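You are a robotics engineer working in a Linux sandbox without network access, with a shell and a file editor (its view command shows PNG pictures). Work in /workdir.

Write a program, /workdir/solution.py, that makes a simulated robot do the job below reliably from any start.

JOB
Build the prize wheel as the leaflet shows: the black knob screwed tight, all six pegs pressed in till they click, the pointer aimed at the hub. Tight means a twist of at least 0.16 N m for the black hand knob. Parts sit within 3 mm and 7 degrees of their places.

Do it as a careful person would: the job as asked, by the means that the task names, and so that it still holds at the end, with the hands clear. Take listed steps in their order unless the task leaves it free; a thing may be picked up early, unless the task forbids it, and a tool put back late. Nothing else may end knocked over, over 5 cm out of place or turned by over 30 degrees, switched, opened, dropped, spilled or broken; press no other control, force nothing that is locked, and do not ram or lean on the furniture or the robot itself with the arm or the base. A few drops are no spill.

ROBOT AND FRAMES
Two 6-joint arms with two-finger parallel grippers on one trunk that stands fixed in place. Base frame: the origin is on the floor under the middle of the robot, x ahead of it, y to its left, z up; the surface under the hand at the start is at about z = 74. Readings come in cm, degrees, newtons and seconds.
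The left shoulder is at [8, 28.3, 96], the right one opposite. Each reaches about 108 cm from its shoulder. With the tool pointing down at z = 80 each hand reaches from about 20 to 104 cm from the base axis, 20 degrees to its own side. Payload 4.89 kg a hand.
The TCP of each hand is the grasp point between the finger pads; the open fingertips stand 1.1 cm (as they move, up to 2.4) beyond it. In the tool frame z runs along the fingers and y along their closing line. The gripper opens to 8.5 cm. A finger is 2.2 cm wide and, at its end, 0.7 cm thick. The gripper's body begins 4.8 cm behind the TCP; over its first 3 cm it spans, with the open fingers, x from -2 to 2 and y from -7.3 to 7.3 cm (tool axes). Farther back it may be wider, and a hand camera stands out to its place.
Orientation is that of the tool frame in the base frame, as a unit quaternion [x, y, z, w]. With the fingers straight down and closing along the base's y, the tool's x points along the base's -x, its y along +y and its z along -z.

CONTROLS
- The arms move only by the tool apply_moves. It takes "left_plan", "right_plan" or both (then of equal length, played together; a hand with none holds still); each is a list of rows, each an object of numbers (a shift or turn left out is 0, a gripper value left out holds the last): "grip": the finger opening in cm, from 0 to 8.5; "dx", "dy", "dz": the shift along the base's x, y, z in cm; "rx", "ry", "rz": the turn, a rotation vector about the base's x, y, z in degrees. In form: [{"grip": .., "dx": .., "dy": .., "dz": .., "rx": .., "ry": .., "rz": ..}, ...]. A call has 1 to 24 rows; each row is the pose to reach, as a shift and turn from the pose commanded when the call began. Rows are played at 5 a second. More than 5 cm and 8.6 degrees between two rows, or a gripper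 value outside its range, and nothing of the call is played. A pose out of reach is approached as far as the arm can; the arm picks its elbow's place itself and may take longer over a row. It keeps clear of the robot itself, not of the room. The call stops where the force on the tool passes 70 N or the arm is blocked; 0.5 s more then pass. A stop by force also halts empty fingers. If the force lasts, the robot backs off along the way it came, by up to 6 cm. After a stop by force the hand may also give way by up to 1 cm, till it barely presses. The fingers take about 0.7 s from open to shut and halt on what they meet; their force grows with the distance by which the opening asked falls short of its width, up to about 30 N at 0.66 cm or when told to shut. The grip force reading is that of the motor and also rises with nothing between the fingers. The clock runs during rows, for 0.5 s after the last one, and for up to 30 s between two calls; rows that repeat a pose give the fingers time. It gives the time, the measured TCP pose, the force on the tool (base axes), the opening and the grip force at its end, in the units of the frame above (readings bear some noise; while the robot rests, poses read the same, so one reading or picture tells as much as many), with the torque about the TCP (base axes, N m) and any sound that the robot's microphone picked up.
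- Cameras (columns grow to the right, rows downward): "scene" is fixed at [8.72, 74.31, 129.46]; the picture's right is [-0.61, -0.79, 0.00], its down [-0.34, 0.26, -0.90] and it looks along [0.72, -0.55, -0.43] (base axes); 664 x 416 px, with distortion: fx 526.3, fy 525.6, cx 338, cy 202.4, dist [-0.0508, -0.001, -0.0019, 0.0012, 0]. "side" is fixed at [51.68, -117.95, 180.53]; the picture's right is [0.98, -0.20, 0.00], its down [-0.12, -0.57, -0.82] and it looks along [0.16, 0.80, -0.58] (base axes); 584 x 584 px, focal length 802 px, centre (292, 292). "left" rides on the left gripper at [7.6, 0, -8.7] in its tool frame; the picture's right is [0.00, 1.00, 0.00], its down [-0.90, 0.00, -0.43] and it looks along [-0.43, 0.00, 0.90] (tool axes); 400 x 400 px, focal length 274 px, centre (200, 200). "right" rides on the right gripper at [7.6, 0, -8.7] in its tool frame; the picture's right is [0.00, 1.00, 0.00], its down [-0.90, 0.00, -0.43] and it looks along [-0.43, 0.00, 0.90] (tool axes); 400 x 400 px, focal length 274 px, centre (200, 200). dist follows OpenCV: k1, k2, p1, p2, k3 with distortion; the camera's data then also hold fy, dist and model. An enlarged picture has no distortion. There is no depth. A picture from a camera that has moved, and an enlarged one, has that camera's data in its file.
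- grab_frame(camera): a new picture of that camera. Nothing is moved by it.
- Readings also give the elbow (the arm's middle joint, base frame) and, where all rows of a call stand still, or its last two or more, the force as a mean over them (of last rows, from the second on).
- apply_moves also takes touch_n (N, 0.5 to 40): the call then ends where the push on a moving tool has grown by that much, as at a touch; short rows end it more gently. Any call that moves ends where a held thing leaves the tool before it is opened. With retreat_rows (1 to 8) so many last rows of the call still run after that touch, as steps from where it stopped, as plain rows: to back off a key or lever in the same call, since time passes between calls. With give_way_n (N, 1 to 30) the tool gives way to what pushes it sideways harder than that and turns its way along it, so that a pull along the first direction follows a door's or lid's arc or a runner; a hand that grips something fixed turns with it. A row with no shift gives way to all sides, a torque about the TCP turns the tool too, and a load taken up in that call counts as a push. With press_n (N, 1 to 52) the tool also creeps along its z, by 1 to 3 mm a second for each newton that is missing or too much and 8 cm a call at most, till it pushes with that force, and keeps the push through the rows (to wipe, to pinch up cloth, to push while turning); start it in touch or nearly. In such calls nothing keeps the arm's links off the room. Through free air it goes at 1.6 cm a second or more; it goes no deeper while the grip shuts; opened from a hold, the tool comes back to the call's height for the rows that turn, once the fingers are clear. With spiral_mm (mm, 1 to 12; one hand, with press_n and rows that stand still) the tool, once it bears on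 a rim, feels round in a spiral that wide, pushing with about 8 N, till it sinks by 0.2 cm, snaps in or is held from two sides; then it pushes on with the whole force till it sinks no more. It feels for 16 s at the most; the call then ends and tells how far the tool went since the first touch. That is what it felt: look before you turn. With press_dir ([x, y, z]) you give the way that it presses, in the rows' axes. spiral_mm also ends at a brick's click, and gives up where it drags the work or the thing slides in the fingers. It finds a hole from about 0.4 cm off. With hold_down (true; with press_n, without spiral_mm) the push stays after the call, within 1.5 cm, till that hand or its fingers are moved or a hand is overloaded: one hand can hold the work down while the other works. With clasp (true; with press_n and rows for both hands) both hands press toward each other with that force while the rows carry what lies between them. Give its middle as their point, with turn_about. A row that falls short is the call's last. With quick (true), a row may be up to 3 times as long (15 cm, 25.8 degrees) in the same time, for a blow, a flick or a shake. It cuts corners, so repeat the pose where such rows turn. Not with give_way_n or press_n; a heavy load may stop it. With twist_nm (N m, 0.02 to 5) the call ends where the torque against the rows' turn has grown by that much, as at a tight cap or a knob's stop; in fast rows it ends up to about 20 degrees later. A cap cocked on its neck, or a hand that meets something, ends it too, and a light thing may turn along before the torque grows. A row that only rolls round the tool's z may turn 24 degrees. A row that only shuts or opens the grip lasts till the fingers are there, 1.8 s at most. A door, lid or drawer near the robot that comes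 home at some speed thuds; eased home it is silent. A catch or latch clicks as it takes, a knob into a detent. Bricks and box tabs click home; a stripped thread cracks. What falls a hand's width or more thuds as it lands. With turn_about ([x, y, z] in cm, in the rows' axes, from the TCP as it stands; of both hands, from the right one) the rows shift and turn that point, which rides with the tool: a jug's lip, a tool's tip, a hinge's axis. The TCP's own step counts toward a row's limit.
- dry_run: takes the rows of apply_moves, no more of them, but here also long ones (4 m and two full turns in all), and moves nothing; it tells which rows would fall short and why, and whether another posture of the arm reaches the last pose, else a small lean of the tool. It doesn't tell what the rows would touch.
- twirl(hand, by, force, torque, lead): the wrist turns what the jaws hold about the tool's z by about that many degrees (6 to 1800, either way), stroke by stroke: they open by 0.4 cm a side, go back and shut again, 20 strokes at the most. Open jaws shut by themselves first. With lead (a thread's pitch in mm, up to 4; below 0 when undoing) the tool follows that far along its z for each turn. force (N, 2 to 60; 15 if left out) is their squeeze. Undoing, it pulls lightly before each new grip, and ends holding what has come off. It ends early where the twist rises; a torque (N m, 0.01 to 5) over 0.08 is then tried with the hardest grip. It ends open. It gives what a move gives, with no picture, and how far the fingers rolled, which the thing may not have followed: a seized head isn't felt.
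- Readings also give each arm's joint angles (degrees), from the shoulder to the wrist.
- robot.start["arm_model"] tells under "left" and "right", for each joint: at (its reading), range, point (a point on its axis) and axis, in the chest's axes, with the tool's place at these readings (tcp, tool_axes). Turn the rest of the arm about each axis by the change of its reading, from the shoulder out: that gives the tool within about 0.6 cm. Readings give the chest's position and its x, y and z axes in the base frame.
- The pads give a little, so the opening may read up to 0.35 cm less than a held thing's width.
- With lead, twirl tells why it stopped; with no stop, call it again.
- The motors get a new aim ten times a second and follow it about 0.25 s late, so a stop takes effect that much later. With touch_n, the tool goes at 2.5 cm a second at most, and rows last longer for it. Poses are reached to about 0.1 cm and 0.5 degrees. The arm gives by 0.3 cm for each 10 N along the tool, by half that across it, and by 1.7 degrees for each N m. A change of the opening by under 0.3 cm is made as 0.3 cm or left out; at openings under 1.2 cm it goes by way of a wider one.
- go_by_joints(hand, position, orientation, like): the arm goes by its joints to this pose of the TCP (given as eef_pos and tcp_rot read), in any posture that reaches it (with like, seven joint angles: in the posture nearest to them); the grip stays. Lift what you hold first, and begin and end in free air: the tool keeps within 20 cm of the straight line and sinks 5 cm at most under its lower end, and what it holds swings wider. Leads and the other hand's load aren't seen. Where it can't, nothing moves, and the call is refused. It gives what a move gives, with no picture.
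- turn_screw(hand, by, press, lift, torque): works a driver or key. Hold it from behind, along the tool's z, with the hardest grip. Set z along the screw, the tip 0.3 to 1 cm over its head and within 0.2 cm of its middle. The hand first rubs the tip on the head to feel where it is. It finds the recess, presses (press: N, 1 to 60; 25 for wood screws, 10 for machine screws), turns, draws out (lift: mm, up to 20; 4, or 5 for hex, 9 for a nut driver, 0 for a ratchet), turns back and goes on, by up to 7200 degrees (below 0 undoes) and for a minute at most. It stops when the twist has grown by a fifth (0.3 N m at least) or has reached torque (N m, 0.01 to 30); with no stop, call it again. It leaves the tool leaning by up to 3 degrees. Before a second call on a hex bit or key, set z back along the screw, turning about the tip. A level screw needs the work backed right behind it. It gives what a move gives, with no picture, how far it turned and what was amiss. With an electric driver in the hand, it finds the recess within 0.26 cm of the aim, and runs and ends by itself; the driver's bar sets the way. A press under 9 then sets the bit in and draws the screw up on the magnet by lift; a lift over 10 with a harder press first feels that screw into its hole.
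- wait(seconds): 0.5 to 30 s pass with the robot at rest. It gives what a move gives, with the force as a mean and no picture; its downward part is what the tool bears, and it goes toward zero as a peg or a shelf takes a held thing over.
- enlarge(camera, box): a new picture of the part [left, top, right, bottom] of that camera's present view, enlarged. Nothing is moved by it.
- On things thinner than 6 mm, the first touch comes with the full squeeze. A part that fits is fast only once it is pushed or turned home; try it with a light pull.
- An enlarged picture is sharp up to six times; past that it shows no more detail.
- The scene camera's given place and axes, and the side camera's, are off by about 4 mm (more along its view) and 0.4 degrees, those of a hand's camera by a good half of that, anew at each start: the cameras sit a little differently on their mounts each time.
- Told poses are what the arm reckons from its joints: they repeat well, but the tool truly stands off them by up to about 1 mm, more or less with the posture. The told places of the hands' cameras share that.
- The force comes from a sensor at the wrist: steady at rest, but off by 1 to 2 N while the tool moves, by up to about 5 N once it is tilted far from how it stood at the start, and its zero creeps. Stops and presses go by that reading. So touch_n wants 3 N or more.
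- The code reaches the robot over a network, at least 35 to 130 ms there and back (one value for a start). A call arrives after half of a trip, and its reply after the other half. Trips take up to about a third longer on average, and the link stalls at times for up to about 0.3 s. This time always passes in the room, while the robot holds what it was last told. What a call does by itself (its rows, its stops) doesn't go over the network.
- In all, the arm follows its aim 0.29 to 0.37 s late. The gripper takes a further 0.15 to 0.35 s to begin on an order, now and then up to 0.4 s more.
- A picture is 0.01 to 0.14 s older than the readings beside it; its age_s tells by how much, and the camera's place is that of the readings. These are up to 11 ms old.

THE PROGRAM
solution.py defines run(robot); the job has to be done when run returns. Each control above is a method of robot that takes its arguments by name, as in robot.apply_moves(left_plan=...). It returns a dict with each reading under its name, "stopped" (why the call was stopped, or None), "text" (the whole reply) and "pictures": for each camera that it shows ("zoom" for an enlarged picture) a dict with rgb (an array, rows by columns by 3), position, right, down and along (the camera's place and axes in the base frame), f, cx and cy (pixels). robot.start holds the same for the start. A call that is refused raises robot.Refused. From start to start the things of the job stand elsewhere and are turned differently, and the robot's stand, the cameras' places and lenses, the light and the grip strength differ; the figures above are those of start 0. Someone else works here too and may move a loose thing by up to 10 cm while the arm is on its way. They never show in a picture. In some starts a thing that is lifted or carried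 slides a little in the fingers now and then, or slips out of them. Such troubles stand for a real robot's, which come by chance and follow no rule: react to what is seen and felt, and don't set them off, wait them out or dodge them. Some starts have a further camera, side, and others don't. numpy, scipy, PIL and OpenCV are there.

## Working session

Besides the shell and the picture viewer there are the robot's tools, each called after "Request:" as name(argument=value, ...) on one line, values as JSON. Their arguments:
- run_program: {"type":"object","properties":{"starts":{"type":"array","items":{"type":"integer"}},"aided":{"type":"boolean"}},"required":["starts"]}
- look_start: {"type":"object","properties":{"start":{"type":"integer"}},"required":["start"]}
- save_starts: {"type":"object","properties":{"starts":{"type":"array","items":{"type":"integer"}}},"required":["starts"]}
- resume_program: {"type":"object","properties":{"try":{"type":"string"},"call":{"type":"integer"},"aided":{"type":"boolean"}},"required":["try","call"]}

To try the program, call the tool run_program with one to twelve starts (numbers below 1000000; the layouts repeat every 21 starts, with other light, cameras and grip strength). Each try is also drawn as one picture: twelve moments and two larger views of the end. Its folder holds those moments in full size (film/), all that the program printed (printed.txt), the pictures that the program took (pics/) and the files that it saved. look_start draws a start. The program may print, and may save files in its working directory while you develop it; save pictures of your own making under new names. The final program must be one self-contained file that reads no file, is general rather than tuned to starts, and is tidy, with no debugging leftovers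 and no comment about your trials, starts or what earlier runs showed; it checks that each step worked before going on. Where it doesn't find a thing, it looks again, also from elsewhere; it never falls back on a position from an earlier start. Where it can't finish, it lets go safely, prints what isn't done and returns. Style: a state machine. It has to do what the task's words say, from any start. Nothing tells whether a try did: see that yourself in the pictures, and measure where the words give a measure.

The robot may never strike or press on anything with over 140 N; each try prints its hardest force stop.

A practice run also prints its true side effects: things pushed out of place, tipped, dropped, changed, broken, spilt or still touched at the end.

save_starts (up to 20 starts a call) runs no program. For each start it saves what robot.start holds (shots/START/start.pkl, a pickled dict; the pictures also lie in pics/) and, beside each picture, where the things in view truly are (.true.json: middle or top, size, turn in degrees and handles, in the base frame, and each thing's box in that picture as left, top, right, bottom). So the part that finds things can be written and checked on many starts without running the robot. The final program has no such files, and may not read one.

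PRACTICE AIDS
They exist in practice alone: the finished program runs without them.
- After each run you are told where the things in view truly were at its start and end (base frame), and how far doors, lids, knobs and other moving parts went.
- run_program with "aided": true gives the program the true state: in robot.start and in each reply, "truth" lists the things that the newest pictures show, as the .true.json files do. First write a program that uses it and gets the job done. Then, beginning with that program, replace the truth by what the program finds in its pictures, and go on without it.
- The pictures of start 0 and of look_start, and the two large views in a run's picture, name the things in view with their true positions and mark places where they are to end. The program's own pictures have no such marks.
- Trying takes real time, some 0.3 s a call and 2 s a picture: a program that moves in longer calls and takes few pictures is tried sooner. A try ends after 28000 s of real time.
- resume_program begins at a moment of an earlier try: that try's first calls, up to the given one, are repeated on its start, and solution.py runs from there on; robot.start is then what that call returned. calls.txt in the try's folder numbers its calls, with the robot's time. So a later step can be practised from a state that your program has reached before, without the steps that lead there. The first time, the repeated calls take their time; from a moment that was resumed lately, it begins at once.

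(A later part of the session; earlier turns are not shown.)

```bash
cd /workdir; cat src/4_arm.py src/5_plan.py
```

```text
# ---------------------------------------------------------------------------- the arms

WIDE = 8.5
MOUNT = posed((7.57, 0, -8.65), np.array([[0, 1, 0], [-0.9026, 0, -0.4305], [-0.4305, 0, 0.9026]]).T)
ARM_LENGTH, WRIST_OFFSET, WRIST_LINK, WRIST_TO_TCP = 81.7, 13.4, 10.0, 24.2
TABLE = 74.0                # a first guess; each arm measures the table's height for itself
CRUISE = 10.4               # the lowest point of hand and load travels this far over the table
PARKING = np.array([44.0, 46.0, 26.0])      # for the left hand, and mirrored for the right
DOWN = [0.0, 0.0, -1.0]
PRESS_GIVE = 0.054          # cm for each newton


class Setback(Exception):
    """A step went wrong, and the job has to look again before it goes on."""


def tip_length(opening):
    """How far the fingertips stand beyond the TCP."""
    return float(np.interp(opening, (0, 1.3, 2.5, 4.0, 5.5, 7.0, 8.5), (2.36, 2.39, 2.35, 2.2, 1.96, 1.58, 1.06)))


def box(*layers):
    """The corners of a body in the tool frame, from layers of (least x, most x, least y, most y, z)."""
    return np.array([(x, y, z) for x0, x1, y0, y1, z in layers for x in (x0, x1) for y in (y0, y1)], float)


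def hand_pieces(opening):
    """The fingers, their links and the palm, as convex pieces in the tool frame."""
    tip, half = tip_length(opening), opening / 2
    finger = [box((-0.85, 0.85, half, half + 0.7, tip), (-1.1, 1.1, half, half + 0.7, tip - 0.4),
                  (-1.1, 1.1, half, half + 0.7, tip - 3.8)),
              box((-0.8, 0.8, half + 0.7, half + 1.0, tip - 0.65), (-0.8, 0.8, half + 0.7, half + 1.45, tip - 1.1),
                  (-1.3, 1.3, half + 0.5, half + 1.45, tip - 3.6)),
              box((-1.6, 1.6, half + 0.1, half + 2.6, tip - 3.6), (-2, 2, 0.7 + 0.3 * half, 6.4 + 0.22 * half, -6.5))]
    return finger + [piece * (1, -1, 1) for piece in finger] + [box((-2, 2, -3, 3, -4.8), (-2, 2, -3, 3, -6.5))]


@functools.lru_cache(None)
def hand_points(opening):
    """Points along all edges of the hand, with its camera and what stands out behind, in the tool frame."""
    rear = [box((6.3, 9.8, -1.5, 1.5, -8.0), (6.3, 9.8, -1.5, 1.5, -11.2)),
            box((-5.3, 6.3, -1.5, 1.5, -8.0), (-5.3, 6.3, -3.8, 3.8, -11.7))]
    pairs = np.array([pair for piece in hand_pieces(opening) + rear for pair in itertools.combinations(piece, 2)])
    share = np.linspace(0, 1, 7)[:, None, None]
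    points = (pairs[:, 0] * (1 - share) + pairs[:, 1] * share).reshape(-1, 3)
    return points[np.unique(np.round(points / 0.45), axis=0, return_index=True)[1]]


class Arm:
    """One arm with its gripper and camera. The closing line is always kept level."""

    def __init__(self, robot, name):
        self.robot, self.name, self.reading = robot, name, robot.start
        self.side = 1 if name == 'left' else -1
        self.shoulder = np.array([6.0, 42.0 * self.side, 96.0 - TABLE])
        self.colour = table_colour(robot.start['pictures'][name]['rgb'])
        self.mount, self.table, self.calibrated = MOUNT, TABLE, False
        self.aim = self.pose                    # the pose last commanded
        self.snapped = False                    # whether a snap was heard since this was last cleared
        self.load, self.hold = None, None       # the kind of part in the fingers and its pose in the tool frame
        self.width = None                       # the opening with that part in them

    @property
    def pose(self):
        axes = Rotation.from_quat(self.reading[f'{self.name}_tcp_rot']).as_matrix()
        return raised(posed(self.reading[f'{self.name}_eef_pos'], axes), -self.table)

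    @property
    def opening(self):
        return self.reading[f'{self.name}_opening']

    @property
    def force(self):
        return np.array(self.reading[f'{self.name}_wrist_force'])

    @property
    def twist(self):
        """The torque against a clockwise turn."""
        return self.reading[f'{self.name}_torque'][2]

    @property
    def roll(self):
        return self.posture(self.aim)[1]

    def outward(self, point):
        """The heading of the arm's plane with the wrist over a point."""
        way = point[:2] - self.shoulder[:2]
        return heading(way) + self.side * math.degrees(math.asin(WRIST_OFFSET / max(norm(way), 20)))

    def posture(self, tool):
        """For a tool pose: how much farther the arm could stretch, the wrist's roll and the wrist's first joint."""
        wrist = tool[:3, 3] - WRIST_TO_TCP * tool[:3, 2]
        plane = self.outward(wrist)
        link = np.cross(tool[:3, 2], direction(plane + 90))
        link /= norm(link)
        joint = wrist - WRIST_LINK * link
        spare = ARM_LENGTH - math.hypot((joint - self.shoulder) @ direction(plane), joint[2] - self.shoulder[2])
        return spare, -heading((-tool[:3, 0] @ link, tool[:3, 1] @ link)), joint

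    def within_reach(self, tool, margin=0.6):
        """The pose drawn toward the shoulder as far as it has to be."""
        while self.posture(tool)[0] < margin:
            tool = frame(-0.3 * direction(heading(tool[:2, 3] - self.shoulder[:2]))) @ tool
        return tool

    def lowest(self, tool):
        """The height of the lowest point of hand and load."""
        points = hand_points(0.0)
        if self.load:
            points = np.vstack([points, apply(self.hold, self.load.points)])
        return apply(tool, points)[:, 2].min()

    def aloft(self, tool):
        return self.within_reach(raised(tool, max(CRUISE - self.lowest(tool), 0)))

    def facing(self, point, distance, turn=0.0, floor=0.0):
        """A pose with a point that far ahead of the TCP and the hand above a floor; it leans out as far as needed."""
        for lean in range(0, 30, 5):
            tool = tool_at(point, self.outward(point) + turn, lean * math.cos(math.radians(turn))) @ frame((0, 0, -distance))
            tool = raised(tool, max(floor - self.lowest(tool), 0))
            if self.posture(tool)[0] > 1:
                break
        return self.within_reach(tool)

    def vantage(self, point, distance, turn=0.0):
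        return self.facing(point, distance, turn, CRUISE)

    def call(self, control, **arguments):
        """Gives an order. Returns why it was stopped, or None."""
        self.reading = getattr(self.robot, control)(**arguments)
        self.snapped |= 'snap' in str(self.reading.get('heard'))
        stopped = self.reading['stopped'] or ('out of reach' if 'out of reach' in self.reading['text'] else None)
        # The motors leave a small error standing. Only what goes beyond it tells that the aim has changed.
        pose = self.pose
        shift = np.clip(self.aim[:3, 3] - pose[:3, 3], -0.06, 0.06)
        turn = np.clip(Rotation.from_matrix(self.aim[:3, :3] @ pose[:3, :3].T).as_rotvec(degrees=True), -0.3, 0.3)
        exact = stopped is None and control == 'apply_moves' and 'press_n' not in arguments
        self.aim = posed(pose[:3, 3] + shift, nudge(shift, turn)[:3, :3] @ pose[:3, :3]) if exact else pose
        if self.load and self.opening < self.width - 0.4:
            kind, self.load = self.load, None
            raise Setback(f'the {kind.name} slipped out of the fingers')
        return stopped

    def play(self, rows, **options):
        return self.call('apply_moves', **{f'{self.name}_plan': rows}, **options)

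    def move(self, *poses, step=3.5, grip=None, **options):
        """Goes in straight legs through the poses, step cm a row. Returns why it was stopped, or None."""
        def place(tool):
            middle = self.outward(tool[:3, 3])
            return np.r_[tool[:3, 3], middle + wrap(yaw_of(tool) - middle), lean_of(tool)]
        path = []
        for leg in itertools.pairwise((self.aim, *poses)):
            a, b = map(place, leg)
            margin = min(0.6, *(self.posture(end)[0] for end in leg)) - 0.05
            rows = math.ceil(norm((b - a)[:3]) / step + norm((b - a)[3:]) / 7.5 - 0.05)
            path += [self.within_reach(tool_at(p[:3], *p[3:]), margin) for p in np.linspace(a, b, rows + 1)[1:]]
        return self.follow(path + [poses[-1]], grip, **options)

    def follow(self, path, grip=None, **options):
        """Plays one row for each pose. Returns why it was stopped, or None."""
        for first in range(0, len(path), 20):
            now, leg = self.aim, path[first:first + 20]
            rows = [row(tool[:3, 3] - now[:3, 3], tool[:3, :3] @ now[:3, :3].T, grip) for tool in leg]
            self.aim = leg[-1]
            if stopped := self.play(rows, **options):
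                return stopped
        return None

    def go(self, *poses, **options):
        """A move through free air."""
        if self.move(*poses, **options):
            raise Setback(f'the {self.name} arm was stopped on its way')

    def travel(self, goal, grip=None):
        """Goes up, across and down to a pose. An arm that is stopped turns back, so as not to be caught there."""
        start = self.aloft(self.aim)
        if self.move(start, self.aloft(goal), goal, step=2.5 if self.load else 4.0, grip=grip):
            self.move(self.aloft(self.aim), start, touch_n=10)
            raise Setback(f'the {self.name} arm could not get through')

    def press(self, force, rows=5, **options):
        """Pushes straight down on the spot."""
        return self.play([row()] * rows, press_n=force, press_dir=DOWN, **options)

    def wring(self, axis, angle, force):
        """Pushes down and turns to and fro about the upright through a point, so that what is pushed doesn't bind."""
        self.follow([turned(self.aim, angle * math.sin(i * math.pi / 6), axis) for i in range(13)], press_n=force, press_dir=DOWN)

    def ease_off(self):
        """Takes back what a push has left the arm's aim below the hand."""
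        self.play([row((0, 0, PRESS_GIVE * max(self.force[2], 0)))])

    def screw(self, axis, angle, step, lead=0.0, **options):
        """Turns clockwise straight above a point, step degrees a row, and sinks by lead cm a turn."""
        angles = np.linspace(0, angle, max(math.ceil(abs(angle) / step), 1) + 1)[1:]
        path = [tool_at((*axis[:2], self.aim[2, 3] - lead * a / 360), yaw_of(self.aim) - a) for a in angles]
        return self.follow(path + path[-1:] * 2, **options)

        self.play([row(grip=opening)])

    def look(self, point=None, size=None):
        """The camera's whole view, or the part that many cm wide round a point, enlarged."""
        if point is None:
            picture, = self.robot.grab_frame(camera=self.name)['pictures'].values()
        else:
            whole = self.robot.start['pictures'][self.name]
            side = whole['rgb'].shape[0]
            x, y, depth = apply(inv(self.pose @ self.mount), point)
            half = int(np.clip(whole['f'] * size / max(depth, 1) / 2, side / 12 + 1, side / 2 - 1))
            u, v = (int(np.clip(side / 2 + whole['f'] * a / max(depth, 1), half, side - half)) for a in (x, y))
            picture = self.robot.enlarge(camera=self.name, box=[u - half, v - half, u + half, v + half])['pictures']['zoom']
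        if self.colour is None:
            self.colour = table_colour(picture['rgb'])
        axes = Rotation.from_matrix(np.c_[picture['right'], picture['down'], picture['along']] @ MOUNT[:3, :3].T)
        view = View(picture, self.colour, posed(self.pose[:3, 3], axes.as_matrix()), self.mount)
        view.hide(hand_pieces(self.opening), view.tool)
        return view

    def look_past(self, point=None, size=None):
        """A view in which the part in the fingers counts as hidden too."""
        view = self.look(point, size)
        if self.load:
            view.hide(self.load.solid, view.tool @ self.hold)
        return view


def row(shift=(0, 0, 0), turn=np.eye(3), grip=None):
    values = (*shift, *Rotation.from_matrix(turn).as_rotvec(degrees=True))
    entries = dict(zip(('dx', 'dy', 'dz', 'rx', 'ry', 'rz'), map(float, values)))
    return entries if grip is None else {**entries, 'grip': float(grip)}


# ---------------------------------------------------------------------------- choosing a hand and a grasp

JAW_GAP = 1.2               # the jaws are this much wider than a part that they are about to take
LET_GO = 0.6                # and this much wider than one that they release
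LEANS = (0, 3, -3, 6, -6, 10, -10, 15, -15, 20, -20, 25, -25, 30, -30)
RIGHTING_LEANS = (30, 55, 60, -30, -55, -60)    # against the axis of a lying part, so that it can be stood up
DEAD_END = 40               # the cost of a resting place from which no single grasp leads on
PAD = np.array([(x, 0, -z) for x in np.linspace(-1.1, 1.1, 45) for z in np.arange(0, 3.8, 0.05) if abs(x) < 0.86 + 0.625 * z])


@dataclass
class Grasp:
    cost: float
    arm: Arm
    tool: np.ndarray
    width: float            # of the part, along the closing line
    snug: bool              # whether the part is held so that it can be fitted; if not, it can only be moved aside


def pillars(things):
    """Rows of (x, y, radius, top): upright cylinders round the pieces of (kind, pose) pairs."""
    rows = []
    for kind, pose in things:
        for piece in kind.solid:
            points = apply(pose, piece)
            middle = (points.min(axis=0) + points.max(axis=0))[:2] / 2
            rows.append((*middle, norm(points[:, :2] - middle, axis=1).max(), points[:, 2].max()))
    return np.reshape(rows, (-1, 4))


def pads_over(point, tips, yaw, lean, width):
    """The tool pose with the middle of the pads on a point and the fingertips at a height."""
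    pad = apply(tool_at((0, 0, 0), yaw, lean), PAD + (0, 0, tip_length(width)))
    height = tips - pad[:, 2].min()
    off_level = np.abs(pad[:, 2] + height - point[2])
    level = pad[off_level < off_level.min() + 0.08]
    return tool_at((*(point[:2] - level[:, :2].mean(axis=0)), height), yaw, lean)


def snug_grasps(kind, pose):
    """(cost, tool pose, width) for the grasps that hold a part square to its axis, with a level closing line."""
    leans = RIGHTING_LEANS if kind.lying(pose) else LEANS
    floor = kind.lowest(pose) + min(kind.tips, 0.1)
    headings = kind.grips or range(0, 360, 15)
    if upturned(pose):
        pose = pose @ frame(2 * np.array(kind.waist), pitch=180)
    if tilt_of(pose) > 1:
        uphill = heading(pose[2, :2])
        headings = [a for a in (uphill, uphill + 180) if not kind.grips or min(abs(wrap(a - grip)) for grip in kind.grips) < 8]
    for yaw, lean in itertools.product(headings, leans):
        tool = pose @ pads_over(np.array(kind.waist), kind.tips, yaw, lean, kind.width)
        tool = raised(tool, max(floor - apply(tool, PAD + (0, 0, tip_length(kind.width)))[:, 2].min(), 0))
        yield 0.0 if leans is RIGHTING_LEANS else 0.4 * max(abs(lean) - kind.easy_lean, 0), tool, kind.width


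def loose_grasps(kind, pose):
    """(cost, tool pose, width) for grasps from any side and off the middle, for a part that is hard to get at."""
    for turn in range(0, 360, 15):
        axes = frame(yaw=yaw_of(pose) + turn)
        points = apply(inv(axes) @ pose, kind.points)
        low, high = points.min(axis=0), points.max(axis=0)
        width = high[1] - low[1]
        for aside, lean in itertools.product((0, 0.4, -0.4, 0.8, -0.8), (0, 15, -15, 30)) if width < WIDE - JAW_GAP else ():
            middle = (low + high) / 2 + (aside, 0, 0)
            tool = axes @ pads_over(middle, max(low[2] + 0.1, middle[2] - 0.8), 0, lean, width)
            yield 2 + 3 * abs(aside) + 3 * abs(math.sin(math.radians(2 * turn))) + width / 2, tool, width


def strain(arm, tool, opening, rise, obstacles):
    """How awkward a pose is, with a straight way of rise above it; infinite if it can't be taken."""
    spare, roll, joint = arm.posture(raised(tool, rise))
    if spare < 0.6 or abs(roll) > 155 or abs(tool[2, 1]) > 0.15 or not -62 < lean_of(tool) < 37 or joint[2] - rise < 10:
        return math.inf
    if norm((joint - PARKING * (1, -arm.side, 1))[:2]) < 30:
        return math.inf
    points = apply(tool, hand_points(round(opening, 1)))
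    near = obstacles[(obstacles[:, 3] > points[:, 2].min()) & (norm(obstacles[:, :2] - tool[:2, 3], axis=1) < obstacles[:, 2] + 17)]
    points = points[points[:, 2] < near[:, 3].max(initial=0) + 1]
    aside = np.hypot(points[:, :1] - near[:, 0], points[:, 1:2] - near[:, 1]) - near[:, 2]
    gap = np.maximum(aside, points[:, 2:] - near[:, 3]).min(initial=9.0)
    if gap < 0.15:
        return math.inf
    return abs(lean_of(tool)) / 10 + (roll / 70) ** 2 + 3 * max(1 - gap, 0) + 0.4 * max(3 - spare, 0) + 3 * max(1.6 - spare, 0)


def find_grasps(arms, kind, pose, obstacles, snug=True):
    """The grasps that the arms can take, the easiest first."""
    grasps = [Grasp(cost + strain(arm, tool, width + JAW_GAP, kind.top, obstacles), arm, tool, width, snug)
              for cost, tool, width in (snug_grasps if snug else loose_grasps)(kind, pose) for arm in arms]
    return sorted((grasp for grasp in grasps if grasp.cost < math.inf), key=lambda grasp: grasp.cost)


def way_out(kind, pose, obstacles):
    """The level shift that takes a hemmed-in part into the most room."""
    points = apply(pose, kind.points)[:, None, :2]

    def room(shift):
        return (norm(points + shift[:2] - obstacles[:, :2], axis=2) - obstacles[:, 2]).min(initial=9.0)
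    return max((3 * direction(a) for a in range(0, 360, 15)), key=lambda shift: room(shift / 3) + room(shift * 2 / 3) + room(shift))


def clear_of(point, obstacles):
    """The obstacles without those that stand on a point, as what a part is threaded on does."""
    return obstacles[norm(obstacles[:, :2] - point[:2], axis=1) > 1.2]


def placing_strain(arm, kind, tool, width, goal, obstacles):
    """How awkward it is to set a part at a goal with the tool in a pose. The knob is screwed on from straight above."""
    if kind is KNOB and goal[2, 3] > HUB_TOP and tilt_of(tool) < 178:
        return math.inf
    return strain(arm, tool, width + LET_GO, kind.stroke + 1, clear_of(goal[:, 3], obstacles))


def placeable(arms, kind, seat, obstacles):
    """Whether any grasp at all can bring a part to a seat."""
    return any(placing_strain(arm, kind, tool, width, seat, obstacles) < math.inf
               for _, tool, width in snug_grasps(kind, seat) for arm in arms)


def best_turn(arm, kind, hold, width, goal, obstacles):
    """The cost of setting a held part at a goal, and the best of the turns that leave the part looking the same."""
    return min((placing_strain(arm, kind, goal @ frame(yaw=turn) @ inv(hold), width, goal, obstacles), turn)
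               for turn in range(0, 360, kind.period or 15))


def easiest(grasps, kind, pose, goal, obstacles):
    """The cost of the easiest way to take a part to a goal in one grasp, and that grasp; None if there is none."""
    best, placing = (math.inf, None), {}
    for grasp in grasps:
        if grasp.cost >= best[0]:
            break
        hold = inv(grasp.tool) @ pose
        alike = grasp.snug and not kind.period and tilt_of(goal) < 1
        key = (grasp.arm, round(hold[0, 2], 2)) if alike else id(grasp)
        if key not in placing:
            placing[key] = best_turn(grasp.arm, kind, hold, grasp.width, goal, obstacles)[0]
        if grasp.cost + placing[key] < best[0]:
            best = grasp.cost + placing[key], grasp
    return best


def onward_cost(arms, kind, pose, seat, obstacles):
    """The cost of the next move from a pose: to the seat, or for a lying knob, to stand it up where it is."""
    goal = frame((*pose[:2, 3], 0)) if kind is KNOB and kind.lying(pose) else seat
    return easiest(find_grasps(arms, kind, pose, obstacles), kind, pose, goal, obstacles)[0]


def plan_rest(grasps, kind, pose, spots, seat, obstacles, arms):
    """The cost, grasp and resting pose of the best way to one of some free spots, with the next move in mind."""
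    upright = [grasp for grasp in grasps if grasp.snug] if kind is KNOB and kind.lying(pose) else []
    laid = frame(pitch=90) if upturned(pose) else pose
    laid = kind.resting(frame(-apply(laid, kind.waist)) @ laid, 0)
    yaws = range(0, 360 if tilt_of(pose) > 1 else kind.period or 1, 30)
    best = math.inf, None, None
    for spot in spots:
        for options, rest in [(upright, frame((*spot, 0)))] + [(grasps, frame((*spot, 0), yaw) @ laid) for yaw in yaws]:
            cost, grasp = easiest(options, kind, pose, rest, obstacles)
            if cost < best[0]:
                cost += min(onward_cost(arms, kind, rest, seat, obstacles), DEAD_END) + 15 * kind.lying(rest)
                best = min(best, (cost, grasp, rest), key=lambda way: way[0])
    return best
```

```bash
cd /workdir; cat src/6_bench.py
```

```text
# ---------------------------------------------------------------------------- what stands where

FAR_EDGE = 104.0            # no hand reaches beyond this
SHARP = 20.0                # pixels for each cm; with fewer, a peg can't be told from the wheel's lettering
NO_OBSTACLES = np.zeros((0, 4))


@dataclass(eq=False)
class Step:
    kind: Kind
    offset: np.ndarray      # the seat, from the wheel for a peg and from the base otherwise
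    hover: float            # from this high over the seat the camera sees past the part
    marks: list = None      # outlines at the seat, in its frame


@dataclass(eq=False)
class Sighting:
    kind: Kind
    pose: np.ndarray
    score: float

    @property
    def middle(self):
        return apply(self.pose, self.kind.waist)

    @property
    def sure(self):
        return self.score > 0.72 or self.kind is WHEEL

    def near(self, other, distance):
        return norm((self.middle - other.middle)[:2]) < distance


def leaflet():
    def under(kind, depth):
        return [([piece - (0, 0, depth) for piece in pieces], colour) for pieces, colour in kind.marks]
    return [Step(DISC, frame((0, 0, BASE_TOP)), 7.0),
            Step(WHEEL, frame((0, 0, WHEEL_SEAT)), 7.0),
            Step(WASHER, frame((0, 0, HUB_TOP)), 4.0),
            Step(KNOB, frame((0, 0, KNOB_SEAT)), 4.5, under(WASHER, KNOB_SEAT - HUB_TOP)),
            *(Step(PEG, frame(HOLE_RING * direction(a) + (0, 0, WHEEL_FACE - WHEEL_SEAT)), 4.0, PEG_HOLE) for a in range(0, 360, 60)),
            Step(POST, frame((SOCKET, 0, BASE_TOP)), 6.2, POST_HOLE),
            Step(POINTER, frame((SOCKET, 0, POST_SHOULDER)), 6.0, under(POST, POST_SHOULDER - BASE_TOP))]


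class Bench:
    """The base with what is built on it, and the loose parts as they were last seen."""

    def __init__(self):
        self.base, self.wheel = None, None
        self.todo, self.built, self.loose = leaflet(), [], []
        self.mistaken = []                  # sightings that did not stand a closer look
        self.trays = NO_OBSTACLES           # the edges of trays round the chosen part, if it lies on the table

    def seat(self, step):
        return (self.wheel if step.kind is PEG else self.base) @ step.offset

    def fixtures(self):
        return pillars([(BASE, self.base)] + [(step.kind, self.seat(step)) for step in self.built])

    def obstacles(self, but=None):
        loose = pillars((part.kind, part.pose) for part in self.loose if part is not but and part.sure)
        return np.vstack([self.fixtures(), loose, self.trays])

    def around(self, part):
        """The obstacles round a loose part; what it rests on is none."""
        obstacles = self.obstacles(but=part)
        return obstacles[obstacles[:, 3] > part.kind.lowest(part.pose) + 0.2]

    def workable(self, arms, shift):
        """Whether the hands could do all steps that are left if the base were shifted."""
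        things = [(BASE, frame(shift) @ self.base)]
        for step in self.built + self.todo:
            seat = frame(shift) @ self.seat(step)
            if step in self.todo and not placeable(arms, step.kind, seat, pillars(things)):
                return False
            things.append((step.kind, seat))
        return True

    def way_into_reach(self, arms):
        """The shortest clear shift of the base that brings it well into reach; None if there is none."""
        base = pillars([(BASE, self.base)])
        others = np.vstack([pillars((part.kind, part.pose) for part in self.loose if part.sure), self.trays])
        others = others[(norm(others[:, None, :2] - base[:, :2], axis=2) > base[:, 2]).all(axis=1)]

        def cost(shift):
            room = norm(others[:, None, :2] - base[:, :2] - shift[:2], axis=2) - others[:, 2:3] - base[:, 2]
            return norm(shift) + 10 * max(0.5 - room.min(initial=1.0), 0)
        shifts = sorted((length * direction(a) for length in range(3, 14) for a in range(90, 271, 15)), key=cost)
        return next((shift for shift in shifts if all(self.workable(arms, shift * k) for k in (1, 1 - 2 / norm(shift)))), None)

    def sightings(self, kind):
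        return [part for part in self.loose if part.kind is kind]

    def rounds(self):
        """The loose parts that look the same from all sides."""
        return [part for part in self.loose if not part.kind.period and not part.kind.lying(part.pose)]

    def forget(self, part):
        self.loose = [old for old in self.loose if old is not part]

    def note(self, part):
        """Enters a sure sighting in place of the others of that part."""
        self.loose = [old for old in self.loose if old.kind is not part.kind or old.kind is PEG and not old.near(part, 1.2)] + [part]

    def enter(self, step, done):
        """Counts a step as done, or as still to do."""
        if step.kind is WHEEL:
            self.wheel = self.seat(step)
        if done:
            self.built.append(self.todo.pop(self.todo.index(step)))
        else:
            self.todo.insert(0, self.built.pop())

    def hide(self, view, *kinds):
        """Marks in a view where the fitted parts of some kinds stand."""
        for step in self.built:
            if step.kind in kinds:
                view.hide(step.kind.solid, self.seat(step))

    def attitudes(self, kind, view, mask):
        """The ways in which a part can rest on what a patch lies on: the table, the wheel, the base or its tray."""
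        carriers = [top for carrier, pose, top in ((WHEEL, self.wheel, WHEEL_FACE), (BASE, self.base, BASE_TOP))
                    if pose is not None and sample(view.cover(carrier.solid, pose), centroid(mask)) > 0.5]
        on_table = share_round(view, mask, cloth) > 0.5 and WHEEL_FACE not in carriers
        level = 0.0 if on_table else carriers[0] if carriers else kind.tray
        upright = frame((0, 0, level)) if level == kind.tray > 0 else kind.resting(frame(), level)
        return [upright] + [kind.resting(frame(pitch=tilt), level) for tilt, _ in kind.fallen]

    def can_be(self, part, view):
        """Whether a sighting is within reach and is not a fitted part, a known mistake, a wheel's hub or its lettering."""
        others = [Sighting(step.kind, self.seat(step), 1.0) for step in self.built] + self.mistaken
        wheels = [wheel.pose for wheel in self.sightings(WHEEL)] + [self.wheel] * (self.wheel is not None)
        from_hub = min((norm((part.middle - wheel[:3, 3])[:2]) for wheel in wheels), default=math.inf)
        if part.kind in (PEG, POST) and from_hub < 2.5 or part.kind is PEG and from_hub < 7 and view.scale(part.middle) < SHARP:
            return False
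        return part.middle[0] < FAR_EDGE and not any(other.kind is part.kind and other.near(part, 1.2) for other in others)

    def spot(self, kind, view):
        """The loose parts of a kind that a view may show, the likeliest first; a patch can give several."""
        self.hide(view, kind)
        if kind is WHEEL:
            found = spot_wheel(view, 0.0)
        else:
            found = [match_patch(kind, view, mask, pose) for mask in blobs(view, kind.blob) for pose in self.attitudes(kind, view, mask)]
        parts = [Sighting(kind, pose, score - 0.08 * kind.lying(pose)) for pose, score in found if kind is WHEEL or score > 0.55]
        return sorted((part for part in parts if self.can_be(part, view)), key=lambda part: -part.score)

    def scan(self, view):
        """Notes the loose parts in a view, and forgets those that are no longer there."""
        if self.base is None:
            self.spot_base(view)
        for kind in dict.fromkeys(step.kind for step in self.todo):
            for old in self.sightings(kind):
                if view.shows(apply(old.pose, kind.points)).all() and filled(kind, view, old.pose) < 0.1:
                    self.forget(old)
            for new in self.spot(kind, view):
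                same = [old for old in self.sightings(kind) if old.near(new, kind.radius + 0.8)]
                if all(old.score < new.score or not old.near(new, 1.5) for old in same):
                    self.loose = [old for old in self.loose if old not in same] + [new]

    def spot_base(self, view):
        """Finds the base anew in a view; tells whether it is there."""
        found = spot_axle(view) if self.wheel is None else spot_wheel(view, WHEEL_SEAT)
        for pose, _ in found:
            if self.wheel is not None:
                self.wheel = pose
            self.base = turn_to_nose(view, pose)
        return bool(found)

    def track(self, views, whole):
        """Corrects the poses of wheel and base, and the base's turn if the views show the whole; tells whether they fit."""
        wheel = self.wheel
        if wheel is not None:
            wheel, quality = refine(WHEEL.marks[:1], views, wheel, 0.8, turn=0)
            if quality < 0.5:
                return False
            wheel = turn_to_sectors(views[0], wheel)
            for view, step in itertools.product(views, self.built):
                view.hide(step.kind.solid, wheel if step.kind is WHEEL else self.seat(step))
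        guesses = [self.base, turn_to_nose(views[0], self.base)] if whole else [self.base]
        base, quality = max((refine(BASE.marks, views, guess, 0.8, turn=30 * whole) for guess in guesses), key=lambda o: o[1])
        if quality > 0.6:
            self.base, self.wheel = base, wheel
        return quality > 0.6
```

```bash
cd /workdir; cat src/7_job.py
```

```text
# ---------------------------------------------------------------------------- the job

STATIONS = ((75, 36), (76, -18), (78, 8), (88, 45), (88, 15), (88, -15), (62, -15), (62, 15), (62, 45), (75, 62), (75, -42))
RELAY_STATIONS = ((64, 5), (64, -20), (64, 30), (82, 5))
CALIBRATION_VIEWS = ((0, 0, (0, 0, 16)), (65, 0, (3, 4, 9)), (30, 25, (-1, -3, 12)),
                     (-30, -15, (5, 4, 12)), (-65, 0, (3, -4, 9)), (0, 0, (0, 0, 6)))     # turn, lean, where in the tool frame
VIEW_TURNS = (0, 70, -70, 130)
KNOB_TIGHT, KNOB_AIM = 0.19, 0.25       # N m; both have a margin over the 0.16 asked for
MAX_ROLL, MAX_STROKES = 145, 14
MAX_SETBACKS = 12                       # in one step


class State(enum.Enum):
    SURVEY = enum.auto()
    CALIBRATE = enum.auto()
    CHOOSE = enum.auto()
    PULL = enum.auto()
    FIND = enum.auto()
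    PLAN = enum.auto()
    DRAG = enum.auto()
    PICK = enum.auto()
    SET_DOWN = enum.auto()
    AIM = enum.auto()
    INSERT = enum.auto()
    THREAD = enum.auto()
    TIGHTEN = enum.auto()
    CLICK = enum.auto()
    PRESS = enum.auto()
    CHECK = enum.auto()
    RECOVER = enum.auto()
    LEAVE = enum.auto()
    DONE = enum.auto()


class Job:
    """The state machine: each state is the method of its name and returns the next state."""

    def __init__(self, robot):
        self.robot = robot
        self.arms = [Arm(robot, 'left'), Arm(robot, 'right')]
        self.arm = self.arms[0]         # the arm at work
        self.bench = Bench()
        self.step = None                # the step in hand
        self.part = None                # the loose part chosen for it
        self.grasp = None               # how that part is taken
        self.rest = None                # where it is set down on its way, if it takes two grasps
        self.goal = None                # where the held part is to go
        self.lost_at = None             # where the hand was when it last came up empty
        self.tried = []                 # the hand's headings in the picks since the last good one
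        self.setbacks = 0

    def run(self):
        state = State.SURVEY
        while state is not State.DONE:
            try:
                state = getattr(self, state.name.lower())()
            except (Setback, self.robot.Refused) as trouble:
                print(f'{state.name.lower()}: {trouble}')
                self.setbacks += 1
                state = State.RECOVER
            if self.setbacks > MAX_SETBACKS and state is State.RECOVER:
                state = State.LEAVE if self.setbacks <= MAX_SETBACKS + 3 else State.DONE
        left = ', '.join(step.kind.name for step in self.bench.todo)
        print(f'not done: {left}' if left else 'the prize wheel is built')

    # ------------------------------------------------------------------------ the hands

    def other(self, arm):
        return self.arms[arm is self.arms[0]]

    def park(self, arm):
        """Takes an arm out of the way; a load stays over the table, where it came from."""
        spot = PARKING * (1, arm.side, 1)
        if arm.load:
            arm.travel(arm.aloft(self.part.pose @ inv(arm.hold)))
        elif norm(arm.pose[:3, 3] - spot) > 3:
            arm.travel(tool_at(spot, arm.outward(spot)))

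    def use(self, arm):
        """Gives the table to one arm."""
        self.park(self.other(arm))
        self.arm = arm
        return arm

    def gap(self):
        """How far the held part is above its goal."""
        return (self.arm.pose @ self.arm.hold)[2, 3] - self.goal[2, 3]

    def release(self):
        """Lets go and backs off; the part counts as loose until its step is checked."""
        arm = self.arm
        self.part = Sighting(arm.load, arm.pose @ arm.hold, 1.0)
        self.bench.note(self.part)
        arm.load = None
        arm.set_grip(arm.width + LET_GO)
        arm.go(arm.within_reach(raised(arm.aim, self.part.kind.top + 0.3)), step=1.0)

    def put(self, rest):
        """Sets the held part down by touch."""
        arm = self.use(self.arm)
        turn = best_turn(arm, arm.load, arm.hold, arm.width, rest, self.bench.obstacles())[1]
        tool = rest @ frame(yaw=turn) @ inv(arm.hold)
        arm.travel(arm.within_reach(raised(tool, 1.5 - arm.load.bottom)))
        arm.move(raised(tool, -0.05), step=0.4, touch_n=5)
        self.release()

    def grasps(self, part, snug=True):
        """The ways to take a loose part, the easiest first; one from a side that was tried in vain counts as harder."""
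        grasps = find_grasps(self.arms, part.kind, part.pose, self.bench.around(part), snug)
        for grasp in grasps:
            grasp.cost += 3 * sum(abs(wrap(yaw_of(grasp.tool) - yaw)) < 40 for yaw in self.tried)
        return sorted(grasps, key=lambda grasp: grasp.cost)

    def direct_way(self, part):
        """The cost and the grasp that take a part to its seat in one go."""
        return easiest(self.grasps(part), part.kind, part.pose, self.bench.seat(self.step), self.bench.obstacles(but=part))

    # ------------------------------------------------------------------------ the cameras

    @property
    def view_turn(self):
        """After each setback things are looked at from another side."""
        return VIEW_TURNS[self.setbacks % len(VIEW_TURNS)]

    def stations(self, places=STATIONS):
        """Views of the table from one place after another."""
        for point in np.c_[places, np.zeros(len(places))]:
            free = [arm for arm in self.arms if arm.load is None]
            arm = self.use(min(free, key=lambda arm: norm(arm.shoulder - point)))
            arm.travel(arm.vantage(point, 23), grip=WIDE)
            yield arm.look()

    def wheel_views(self):
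        """Near views of the fitted wheel, a quarter at a time."""
        arm, wheel = self.arm, self.bench.wheel
        if wheel is not None:
            middle = apply(wheel, (0, 0, WHEEL_FACE - WHEEL_SEAT))
            self.use(arm).travel(arm.vantage(middle, 15, self.view_turn), grip=WIDE)
            for angle in range(45, 360, 90):
                yield arm.look(middle + 4.5 * direction(yaw_of(arm.pose) + angle), 12)

    def search(self, found):
        """Looks over the table until found() holds; tells whether it came to that."""
        views = self.stations()
        while not found():
            view = next(views, None)
            if view is None:
                return False
            self.bench.scan(view)
        return True

    def measure_base(self):
        """Measures the base from above, and seeks it if it has moved. Returns the view. A held wheel blocks its hand's view."""
        bench, worker = self.bench, self.arm
        try:
            for _ in range(4):
                arm = self.use(self.other(worker) if worker.load is WHEEL else worker)
                middle = apply(bench.base, (2.5, 0, 0))
                arm.travel(arm.vantage(middle, 22), grip=None if arm.load else WIDE)
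                view = arm.look_past()
                if not bench.track([view], whole=True):
                    if not bench.spot_base(arm.look_past()) and not any(map(bench.spot_base, self.stations())):
                        break
                elif norm(apply(bench.base, (2.5, 0, 0)) - middle) < 1.5:
                    return view
            raise Setback('the base is nowhere to be seen')
        finally:
            self.arm = worker

    def examine(self, part):
        """Measures a loose part from two sides. Tells whether it is there, and forgets it if not."""
        arm, kind, bench = self.arm, part.kind, self.bench
        above = arm.vantage(part.middle, 12 + kind.radius / 2, self.view_turn)
        views = []
        for aside in (-3.5, 3.5):
            arm.travel(arm.within_reach(above @ frame((0, aside, 0))), grip=WIDE)
            views.append(arm.look(part.middle, 2 * kind.radius + 6))
        seen = sorted((new for new in bench.spot(kind, views[0]) if new.near(part, 3)), key=lambda new: norm(new.middle - part.middle))
        pose, quality = measure(kind, views, [new.pose for new in seen if new.near(seen[0], 1.2)] + [part.pose])
        fair = kind.fallen_fit if kind.lying(pose) else FAIR_FIT
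        there = quality > fair and kind.lowest(pose) > -0.3 and filled(kind, views[0], pose) > 0.5
        bench.forget(part)
        if not there:
            bench.mistaken.append(part)
        if not there or kind.lowest(pose) < 0.3 or kind.lying(pose):
            view = arm.look()
            bench.scan(view)
            bench.trays = tray_edges(view)
        if there:
            part.pose, part.score = pose, 1.0
            bench.note(part)
        return there

    def glance(self, part, slack, rise=0.0, fair=0.4):
        """Makes sure from near that a loose part is still in its place, and corrects that place."""
        kind = part.kind
        view = self.arm.look(part.middle, 2 * kind.radius + 4)
        pose, quality = refine(kind.marks_in(part.pose), [view], part.pose, slack, rise, turn=kind.turn_spread(part.pose))
        if quality < fair or apart(pose, part.pose) > 2 * slack:
            self.bench.forget(part)
            raise Setback(f'the {kind.name} is not where it was')
        part.pose = raised(pose, part.pose[2, 3] - pose[2, 3])

    # ------------------------------------------------------------------------ states

    def survey(self):
        """Looks till the base and a part of each kind are seen well. What stays unsure is sought again in its turn."""
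        bench = self.bench
        self.search(lambda: bench.base is not None and all(any(part.sure for part in bench.sightings(step.kind)) for step in bench.todo))
        if bench.base is None or not bench.rounds():
            bench.mistaken.clear()
            raise Setback('the kit is nowhere to be seen')
        return State.CALIBRATE

    def calibrate(self):
        """Finds how each camera sits on its hand, and the table's height, from several views of a round part."""
        bench = self.bench
        for arm in reversed(self.arms):
            if arm.calibrated:
                continue
            part = min(bench.rounds(), key=lambda p: (not p.sure, max(norm(p.middle - arm.shoulder), 78) - 20 * p.score - p.kind.radius))
            bench.mistaken.append(part)
            self.use(arm).travel(arm.vantage(part.middle, 16), grip=WIDE)
            self.glance(part, 1.0, rise=1.0, fair=FAIR_FIT)
            middle, views = part.middle, []
            for turn, lean, spot in CALIBRATION_VIEWS:
                arm.go(arm.within_reach(tool_at(middle, arm.outward(middle) + turn, lean) @ frame(-np.array(spot))))
                views.append(arm.look(middle, 2 * part.kind.radius + 3.5))
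            mount, pose, quality = fit_mount(part.kind, views, part.pose)
            if quality < 0.7:
                bench.forget(part)
                raise Setback(f'the {arm.name} camera could not be calibrated')
            arm.mount, arm.calibrated = mount, True
            arm.table += pose[2, 3] - part.pose[2, 3]
            arm.aim = raised(arm.aim, part.pose[2, 3] - pose[2, 3])
        bench.mistaken.clear()
        self.measure_base()
        return State.CHOOSE

    def choose(self):
        """Takes the next step; of the holes, the farthest comes first, so that no peg stands in the hand's way."""
        todo = self.bench.todo
        if not todo:
            return State.LEAVE
        alike = [step for step in todo if step.kind is todo[0].kind]
        self.step = max(alike, key=lambda step: norm(self.bench.seat(step)[:2, 3] - self.arms[0].shoulder[:2]))
        return State.FIND if placeable(self.arms, self.step.kind, self.bench.seat(self.step), self.bench.fixtures()) else State.PULL

    def pull(self):
        """Draws a base that stands too far off into reach, by the knob or else the wheel's hub."""
        bench = self.bench
        bench.trays = tray_edges(self.measure_base())
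        handle = next((step for step in reversed(bench.built) if step.kind in (WHEEL, KNOB)), None)
        grasps = handle and find_grasps(self.arms, handle.kind, bench.seat(handle), clear_of(bench.base[:, 3], bench.obstacles()))
        shift = bench.way_into_reach(self.arms) if grasps else None
        if shift is not None:
            grasp = grasps[0]
            arm = self.use(grasp.arm)
            arm.travel(raised(grasp.tool, handle.kind.top), grip=grasp.width + JAW_GAP)
            arm.go(grasp.tool, step=0.5, touch_n=8)
            arm.set_grip(0)
            arm.move(frame(shift) @ arm.aim, step=0.3, touch_n=18)
            arm.set_grip(grasp.width + JAW_GAP)
        raise Setback(f'the seat of the {self.step.kind.name} was out of reach')

    def find(self):
        """Chooses a part and measures it: first one that is in the way or was dropped, then the surest and handiest."""
        kind, bench = self.step.kind, self.bench
        bench.trays = NO_OBSTACLES
        if not self.search(lambda: bench.sightings(kind)):
            bench.mistaken.clear()
            self.setbacks += 2
            raise Setback(f'the {kind.name} is nowhere to be seen')
        ways = {part: self.direct_way(part) for part in bench.sightings(kind)}

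        def rank(part):
            dropped = self.lost_at is not None and apart(part.pose, self.lost_at) < 20 and abs(part.pose[2, 3] - kind.tray) > 0.1
            in_the_way = part.sure and apart(part.pose, bench.base) < 11
            return min(ways[part][0], 12) * (kind is PEG) - 25 * part.score - 20 * dropped - 40 * in_the_way
        self.part = min(ways, key=rank)
        grasp = ways[self.part][1]
        self.use(grasp.arm if grasp else min(self.arms, key=lambda arm: norm(arm.shoulder - self.part.middle)))
        return State.PLAN if self.examine(self.part) else State.FIND

    def plan(self):
        """Chooses hand and grasp. A part that can't go to its seat in one grasp goes to a free place first."""
        part, bench = self.part, self.bench
        self.grasp, self.rest = self.direct_way(part)[1], None
        if self.grasp:
            return State.PICK
        grasps = self.grasps(part) or self.grasps(part, snug=False)
        if not grasps:
            return State.DRAG
        best = math.inf, None, None
        for view in self.stations(RELAY_STATIONS):
            spots = free_spots(view, part.kind.width / 2 + 2.6)[:6]
            way = plan_rest(grasps, part.kind, part.pose, spots, bench.seat(self.step), bench.obstacles(but=part), self.arms)
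            best = min(best, way, key=lambda way: way[0])
            if best[0] < DEAD_END:
                break
        _, self.grasp, self.rest = best
        if self.grasp is None:
            bench.forget(part)
            raise Setback(f'there is no free place for the {part.kind.name}')
        return State.PICK

    def drag(self):
        """Draws a part that the fingers can't get round into the open, under the shut fingertips."""
        part, obstacles = self.part, self.bench.around(self.part)
        top = (*part.middle[:2], apply(part.pose, part.kind.points)[:, 2].max())
        tools = [tool_at(top, yaw, lean) @ frame((0, 0, -tip_length(0))) for yaw in range(0, 360, 30) for lean in (0, 15)]
        cost, arm, tool = min(((strain(arm, tool, 0, 3, obstacles), arm, tool) for arm in self.arms for tool in tools), key=lambda o: o[0])
        self.bench.forget(part)
        if cost < math.inf:
            self.use(arm).travel(raised(tool, 1.5), grip=0)
            arm.move(raised(tool, -0.3), step=0.25, touch_n=4)
            arm.move(frame(way_out(part.kind, part.pose, obstacles)) @ arm.aim, step=0.25, press_n=4, press_dir=DOWN)
        raise Setback(f'the {part.kind.name} was hemmed in')

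    def pick(self):
        grasp, part, kind = self.grasp, self.part, self.part.kind
        arm, hold = self.use(grasp.arm), inv(grasp.tool) @ part.pose
        above = apply(part.pose, kind.points)[:, 2].max() - arm.lowest(grasp.tool) + 0.5
        hover = arm.vantage(part.middle, 10) if kind.lying(part.pose) else arm.within_reach(raised(grasp.tool, above + 1.5))
        self.tried.append(yaw_of(grasp.tool))
        arm.travel(hover, grip=grasp.width + JAW_GAP)
        self.glance(part, 0.4)
        tool = part.pose @ inv(hold)
        if kind.lying(part.pose):
            arm.travel(raised(tool, above + 1.5))
        arm.go(raised(tool, above), step=1.0)
        arm.go(tool, step=0.5, touch_n=8)
        arm.set_grip(0)
        self.bench.forget(part)
        if abs(arm.opening - grasp.width) > (0.4 if grasp.snug else grasp.width / 2):
            arm.set_grip(grasp.width + JAW_GAP)
            raise Setback(f'the fingers did not get hold of the {kind.name}')
        arm.load, arm.width, arm.hold = kind, arm.opening, inv(arm.pose) @ part.pose
        arm.hold[1, 3] = hold[1, 3]
        if kind is KNOB and apart(part.pose, self.bench.base) < 0.5:
            self.goal = part.pose
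            return State.THREAD
        arm.go(raised(arm.aim, 0.8 - kind.bottom), step=0.4)
        self.lost_at, self.tried = None, []
        return State.AIM if self.rest is None else State.SET_DOWN

    def set_down(self):
        self.put(self.rest)
        self.setbacks += 1
        return State.FIND if self.setbacks <= MAX_SETBACKS else State.LEAVE

    def aim(self):
        """Carries the part near its seat, backed off along the fingers so that the camera sees past it, and measures the seat."""
        arm, step, bench = self.use(self.arm), self.step, self.bench
        kind, seat = step.kind, bench.seat(step)
        cost, turn = best_turn(arm, kind, arm.hold, arm.width, seat, bench.obstacles())
        if cost == math.inf:
            self.rest = self.part.pose
            return State.SET_DOWN
        tool = seat @ frame(yaw=turn) @ inv(arm.hold)
        back = (step.hover + self.setbacks % 3) / tool[2, 2] ** 2
        views = []
        for aside in (5, -5) if kind is WHEEL else (0,):
            (arm.go if views else arm.travel)(arm.within_reach(tool @ frame((0, aside, -back))))
            views.append(arm.look_past(seat[:3, 3], 5) if step.marks else arm.look_past())
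        if step.marks:
            bench.hide(views[0], KNOB, PEG)
            seat, quality = refine(step.marks, views, seat, 0.4, turn=0)
            found = quality > 0.5 and apart(seat, bench.seat(step)) < 0.5
        else:
            found, seat = bench.track(views, whole=False), bench.seat(step)
        if not found:
            raise Setback(f'the seat of the {kind.name} is not where it was')
        self.goal = seat @ frame(yaw=turn)
        return State.INSERT

    def insert(self):
        """Lowers the part by touch; where it bears on a rim, the hand feels for the hole."""
        arm, kind = self.arm, self.step.kind
        tool = self.goal @ inv(arm.hold)
        arm.snapped = False
        arm.go(arm.within_reach(raised(tool, self.step.hover)), raised(tool, kind.stroke + 1.0), step=1.5)
        arm.move(raised(tool, -0.05), step=0.25, touch_n=5)
        if kind is KNOB:
            return State.THREAD
        entered = kind.stroke - 0.3
        for force in (6, 10, 10, 14, 14):
            if arm.snapped or self.gap() < (entered if kind is PEG else 0.07):
                break
            if force > 6 and self.gap() > entered:
                arm.press(force, spiral_mm=4)
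            else:
                arm.press(force, rows=8)
            if self.gap() > 0.3 and kind is not PEG:
                arm.move(raised(arm.aim, -self.gap() - 0.05), step=0.25, touch_n=5)
        if self.gap() > entered - 0.1 * (kind is not PEG) and not arm.snapped:
            raise Setback(f'the {kind.name} does not go in')
        if kind is PEG:
            return State.CLICK
        self.release()
        return State.CHECK

    def thread(self):
        """Turns the knob under a light push, then tries it with a light pull."""
        arm, axis = self.arm, self.goal[:3, 3]
        for _ in range(2):
            arm.press(3)
            arm.screw(axis, arm.roll + MAX_ROLL, 6, press_n=3, press_dir=DOWN, twist_nm=0.1)
            arm.ease_off()
            level = arm.aim
            if arm.move(raised(level, 0.6), step=0.06, touch_n=3):
                arm.go(level)
                return State.TIGHTEN
            arm.screw(axis, arm.roll - MAX_ROLL, 8)
        raise Setback('the knob has not caught the thread')

    def tighten(self):
        """Runs the knob down in strokes, and ends in small steps till the wrist feels it tight."""
        arm, axis, twist = self.arm, self.goal[:3, 3], 0.0
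        for _ in range(MAX_STROKES):
            arm.set_grip(KNOB.width + JAW_GAP)
            zero = arm.twist
            arm.screw(axis, -KNOB.period * ((MAX_ROLL + 15 - arm.roll) // KNOB.period), 8)
            arm.set_grip(0)
            if arm.screw(axis, arm.roll + MAX_ROLL, 3.5, THREAD_PITCH, twist_nm=0.1):
                for _ in range(8):
                    if twist < KNOB_AIM:
                        arm.screw(axis, 3, 1)
                        twist = max(twist, arm.twist - zero)
            if twist > KNOB_TIGHT:
                break
        self.release()
        if twist <= KNOB_TIGHT:
            raise Setback('the knob does not get tight')
        return State.CHECK

    def click(self):
        """Presses the peg in the fingers till it snaps in, or till it slides in them."""
        arm = self.arm
        for force in (12, 15, 20, 27):
            if not arm.snapped and self.gap() > -0.2:
                arm.wring((arm.pose @ arm.hold)[:3, 3], 6, force)
        self.release()
        return State.CHECK if arm.snapped else State.PRESS

    def press(self):
        """Presses a peg that stands in its hole with the shut fingertips."""
        arm, top = self.arm, apply(self.goal, (0, 0, PEG.top))
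        tool = arm.facing(top, tip_length(0))
        arm.travel(raised(tool, 1.5), grip=0)
        for force in (15, 25, 35):
            if not arm.move(raised(tool, -0.6), step=0.25, touch_n=5):
                raise Setback('the peg has fallen out of its hole')
            if arm.pose[2, 3] - tool[2, 3] < 0.1:
                return State.CHECK
            arm.wring(top, 15, force)
            arm.ease_off()
            arm.go(raised(tool, 1.5), step=0.5)
            if arm.snapped:
                return State.CHECK
        raise Setback('the peg has not clicked')

    def check(self):
        """Looks whether the part is on its seat, and where base and wheel stand now."""
        step, bench = self.step, self.bench
        bench.forget(self.part)
        bench.enter(step, done=True)
        view = self.measure_base()
        if step.kind is not WHEEL and filled(step.kind, view, bench.seat(step)) < 0.25:
            bench.enter(step, done=False)
            raise Setback(f'the {step.kind.name} is not on its seat')
        self.setbacks = 0
        return State.CHOOSE

    def recover(self):
        """Backs off and looks again at what may have changed. A part that keeps failing is put back and taken anew."""
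        arm, bench = self.arm, self.bench
        if not all(a.calibrated for a in self.arms):
            return State.SURVEY
        if arm.move(arm.aloft(arm.aim), step=0.5, touch_n=7) and arm.load:
            self.release()
        if arm.load:
            self.measure_base()
            if self.setbacks % 3 == 0 and self.rest is None:
                self.rest = self.part.pose
            return State.AIM if self.rest is None else State.SET_DOWN
        self.lost_at = frame((*arm.aim[:2, 3], 0))
        arm.travel(arm.vantage(self.lost_at[:3, 3], 23), grip=WIDE)
        below = arm.look()
        for view in (self.measure_base(), below, *self.wheel_views()):
            bench.scan(view)
        return State.CHOOSE

    def leave(self):
        """Puts back what is still held and takes both hands clear."""
        if self.arm.load:
            self.put(self.part.pose)
        for arm in self.arms:
            self.park(arm)
        return State.DONE


def run(robot):
    Job(robot).run()
```

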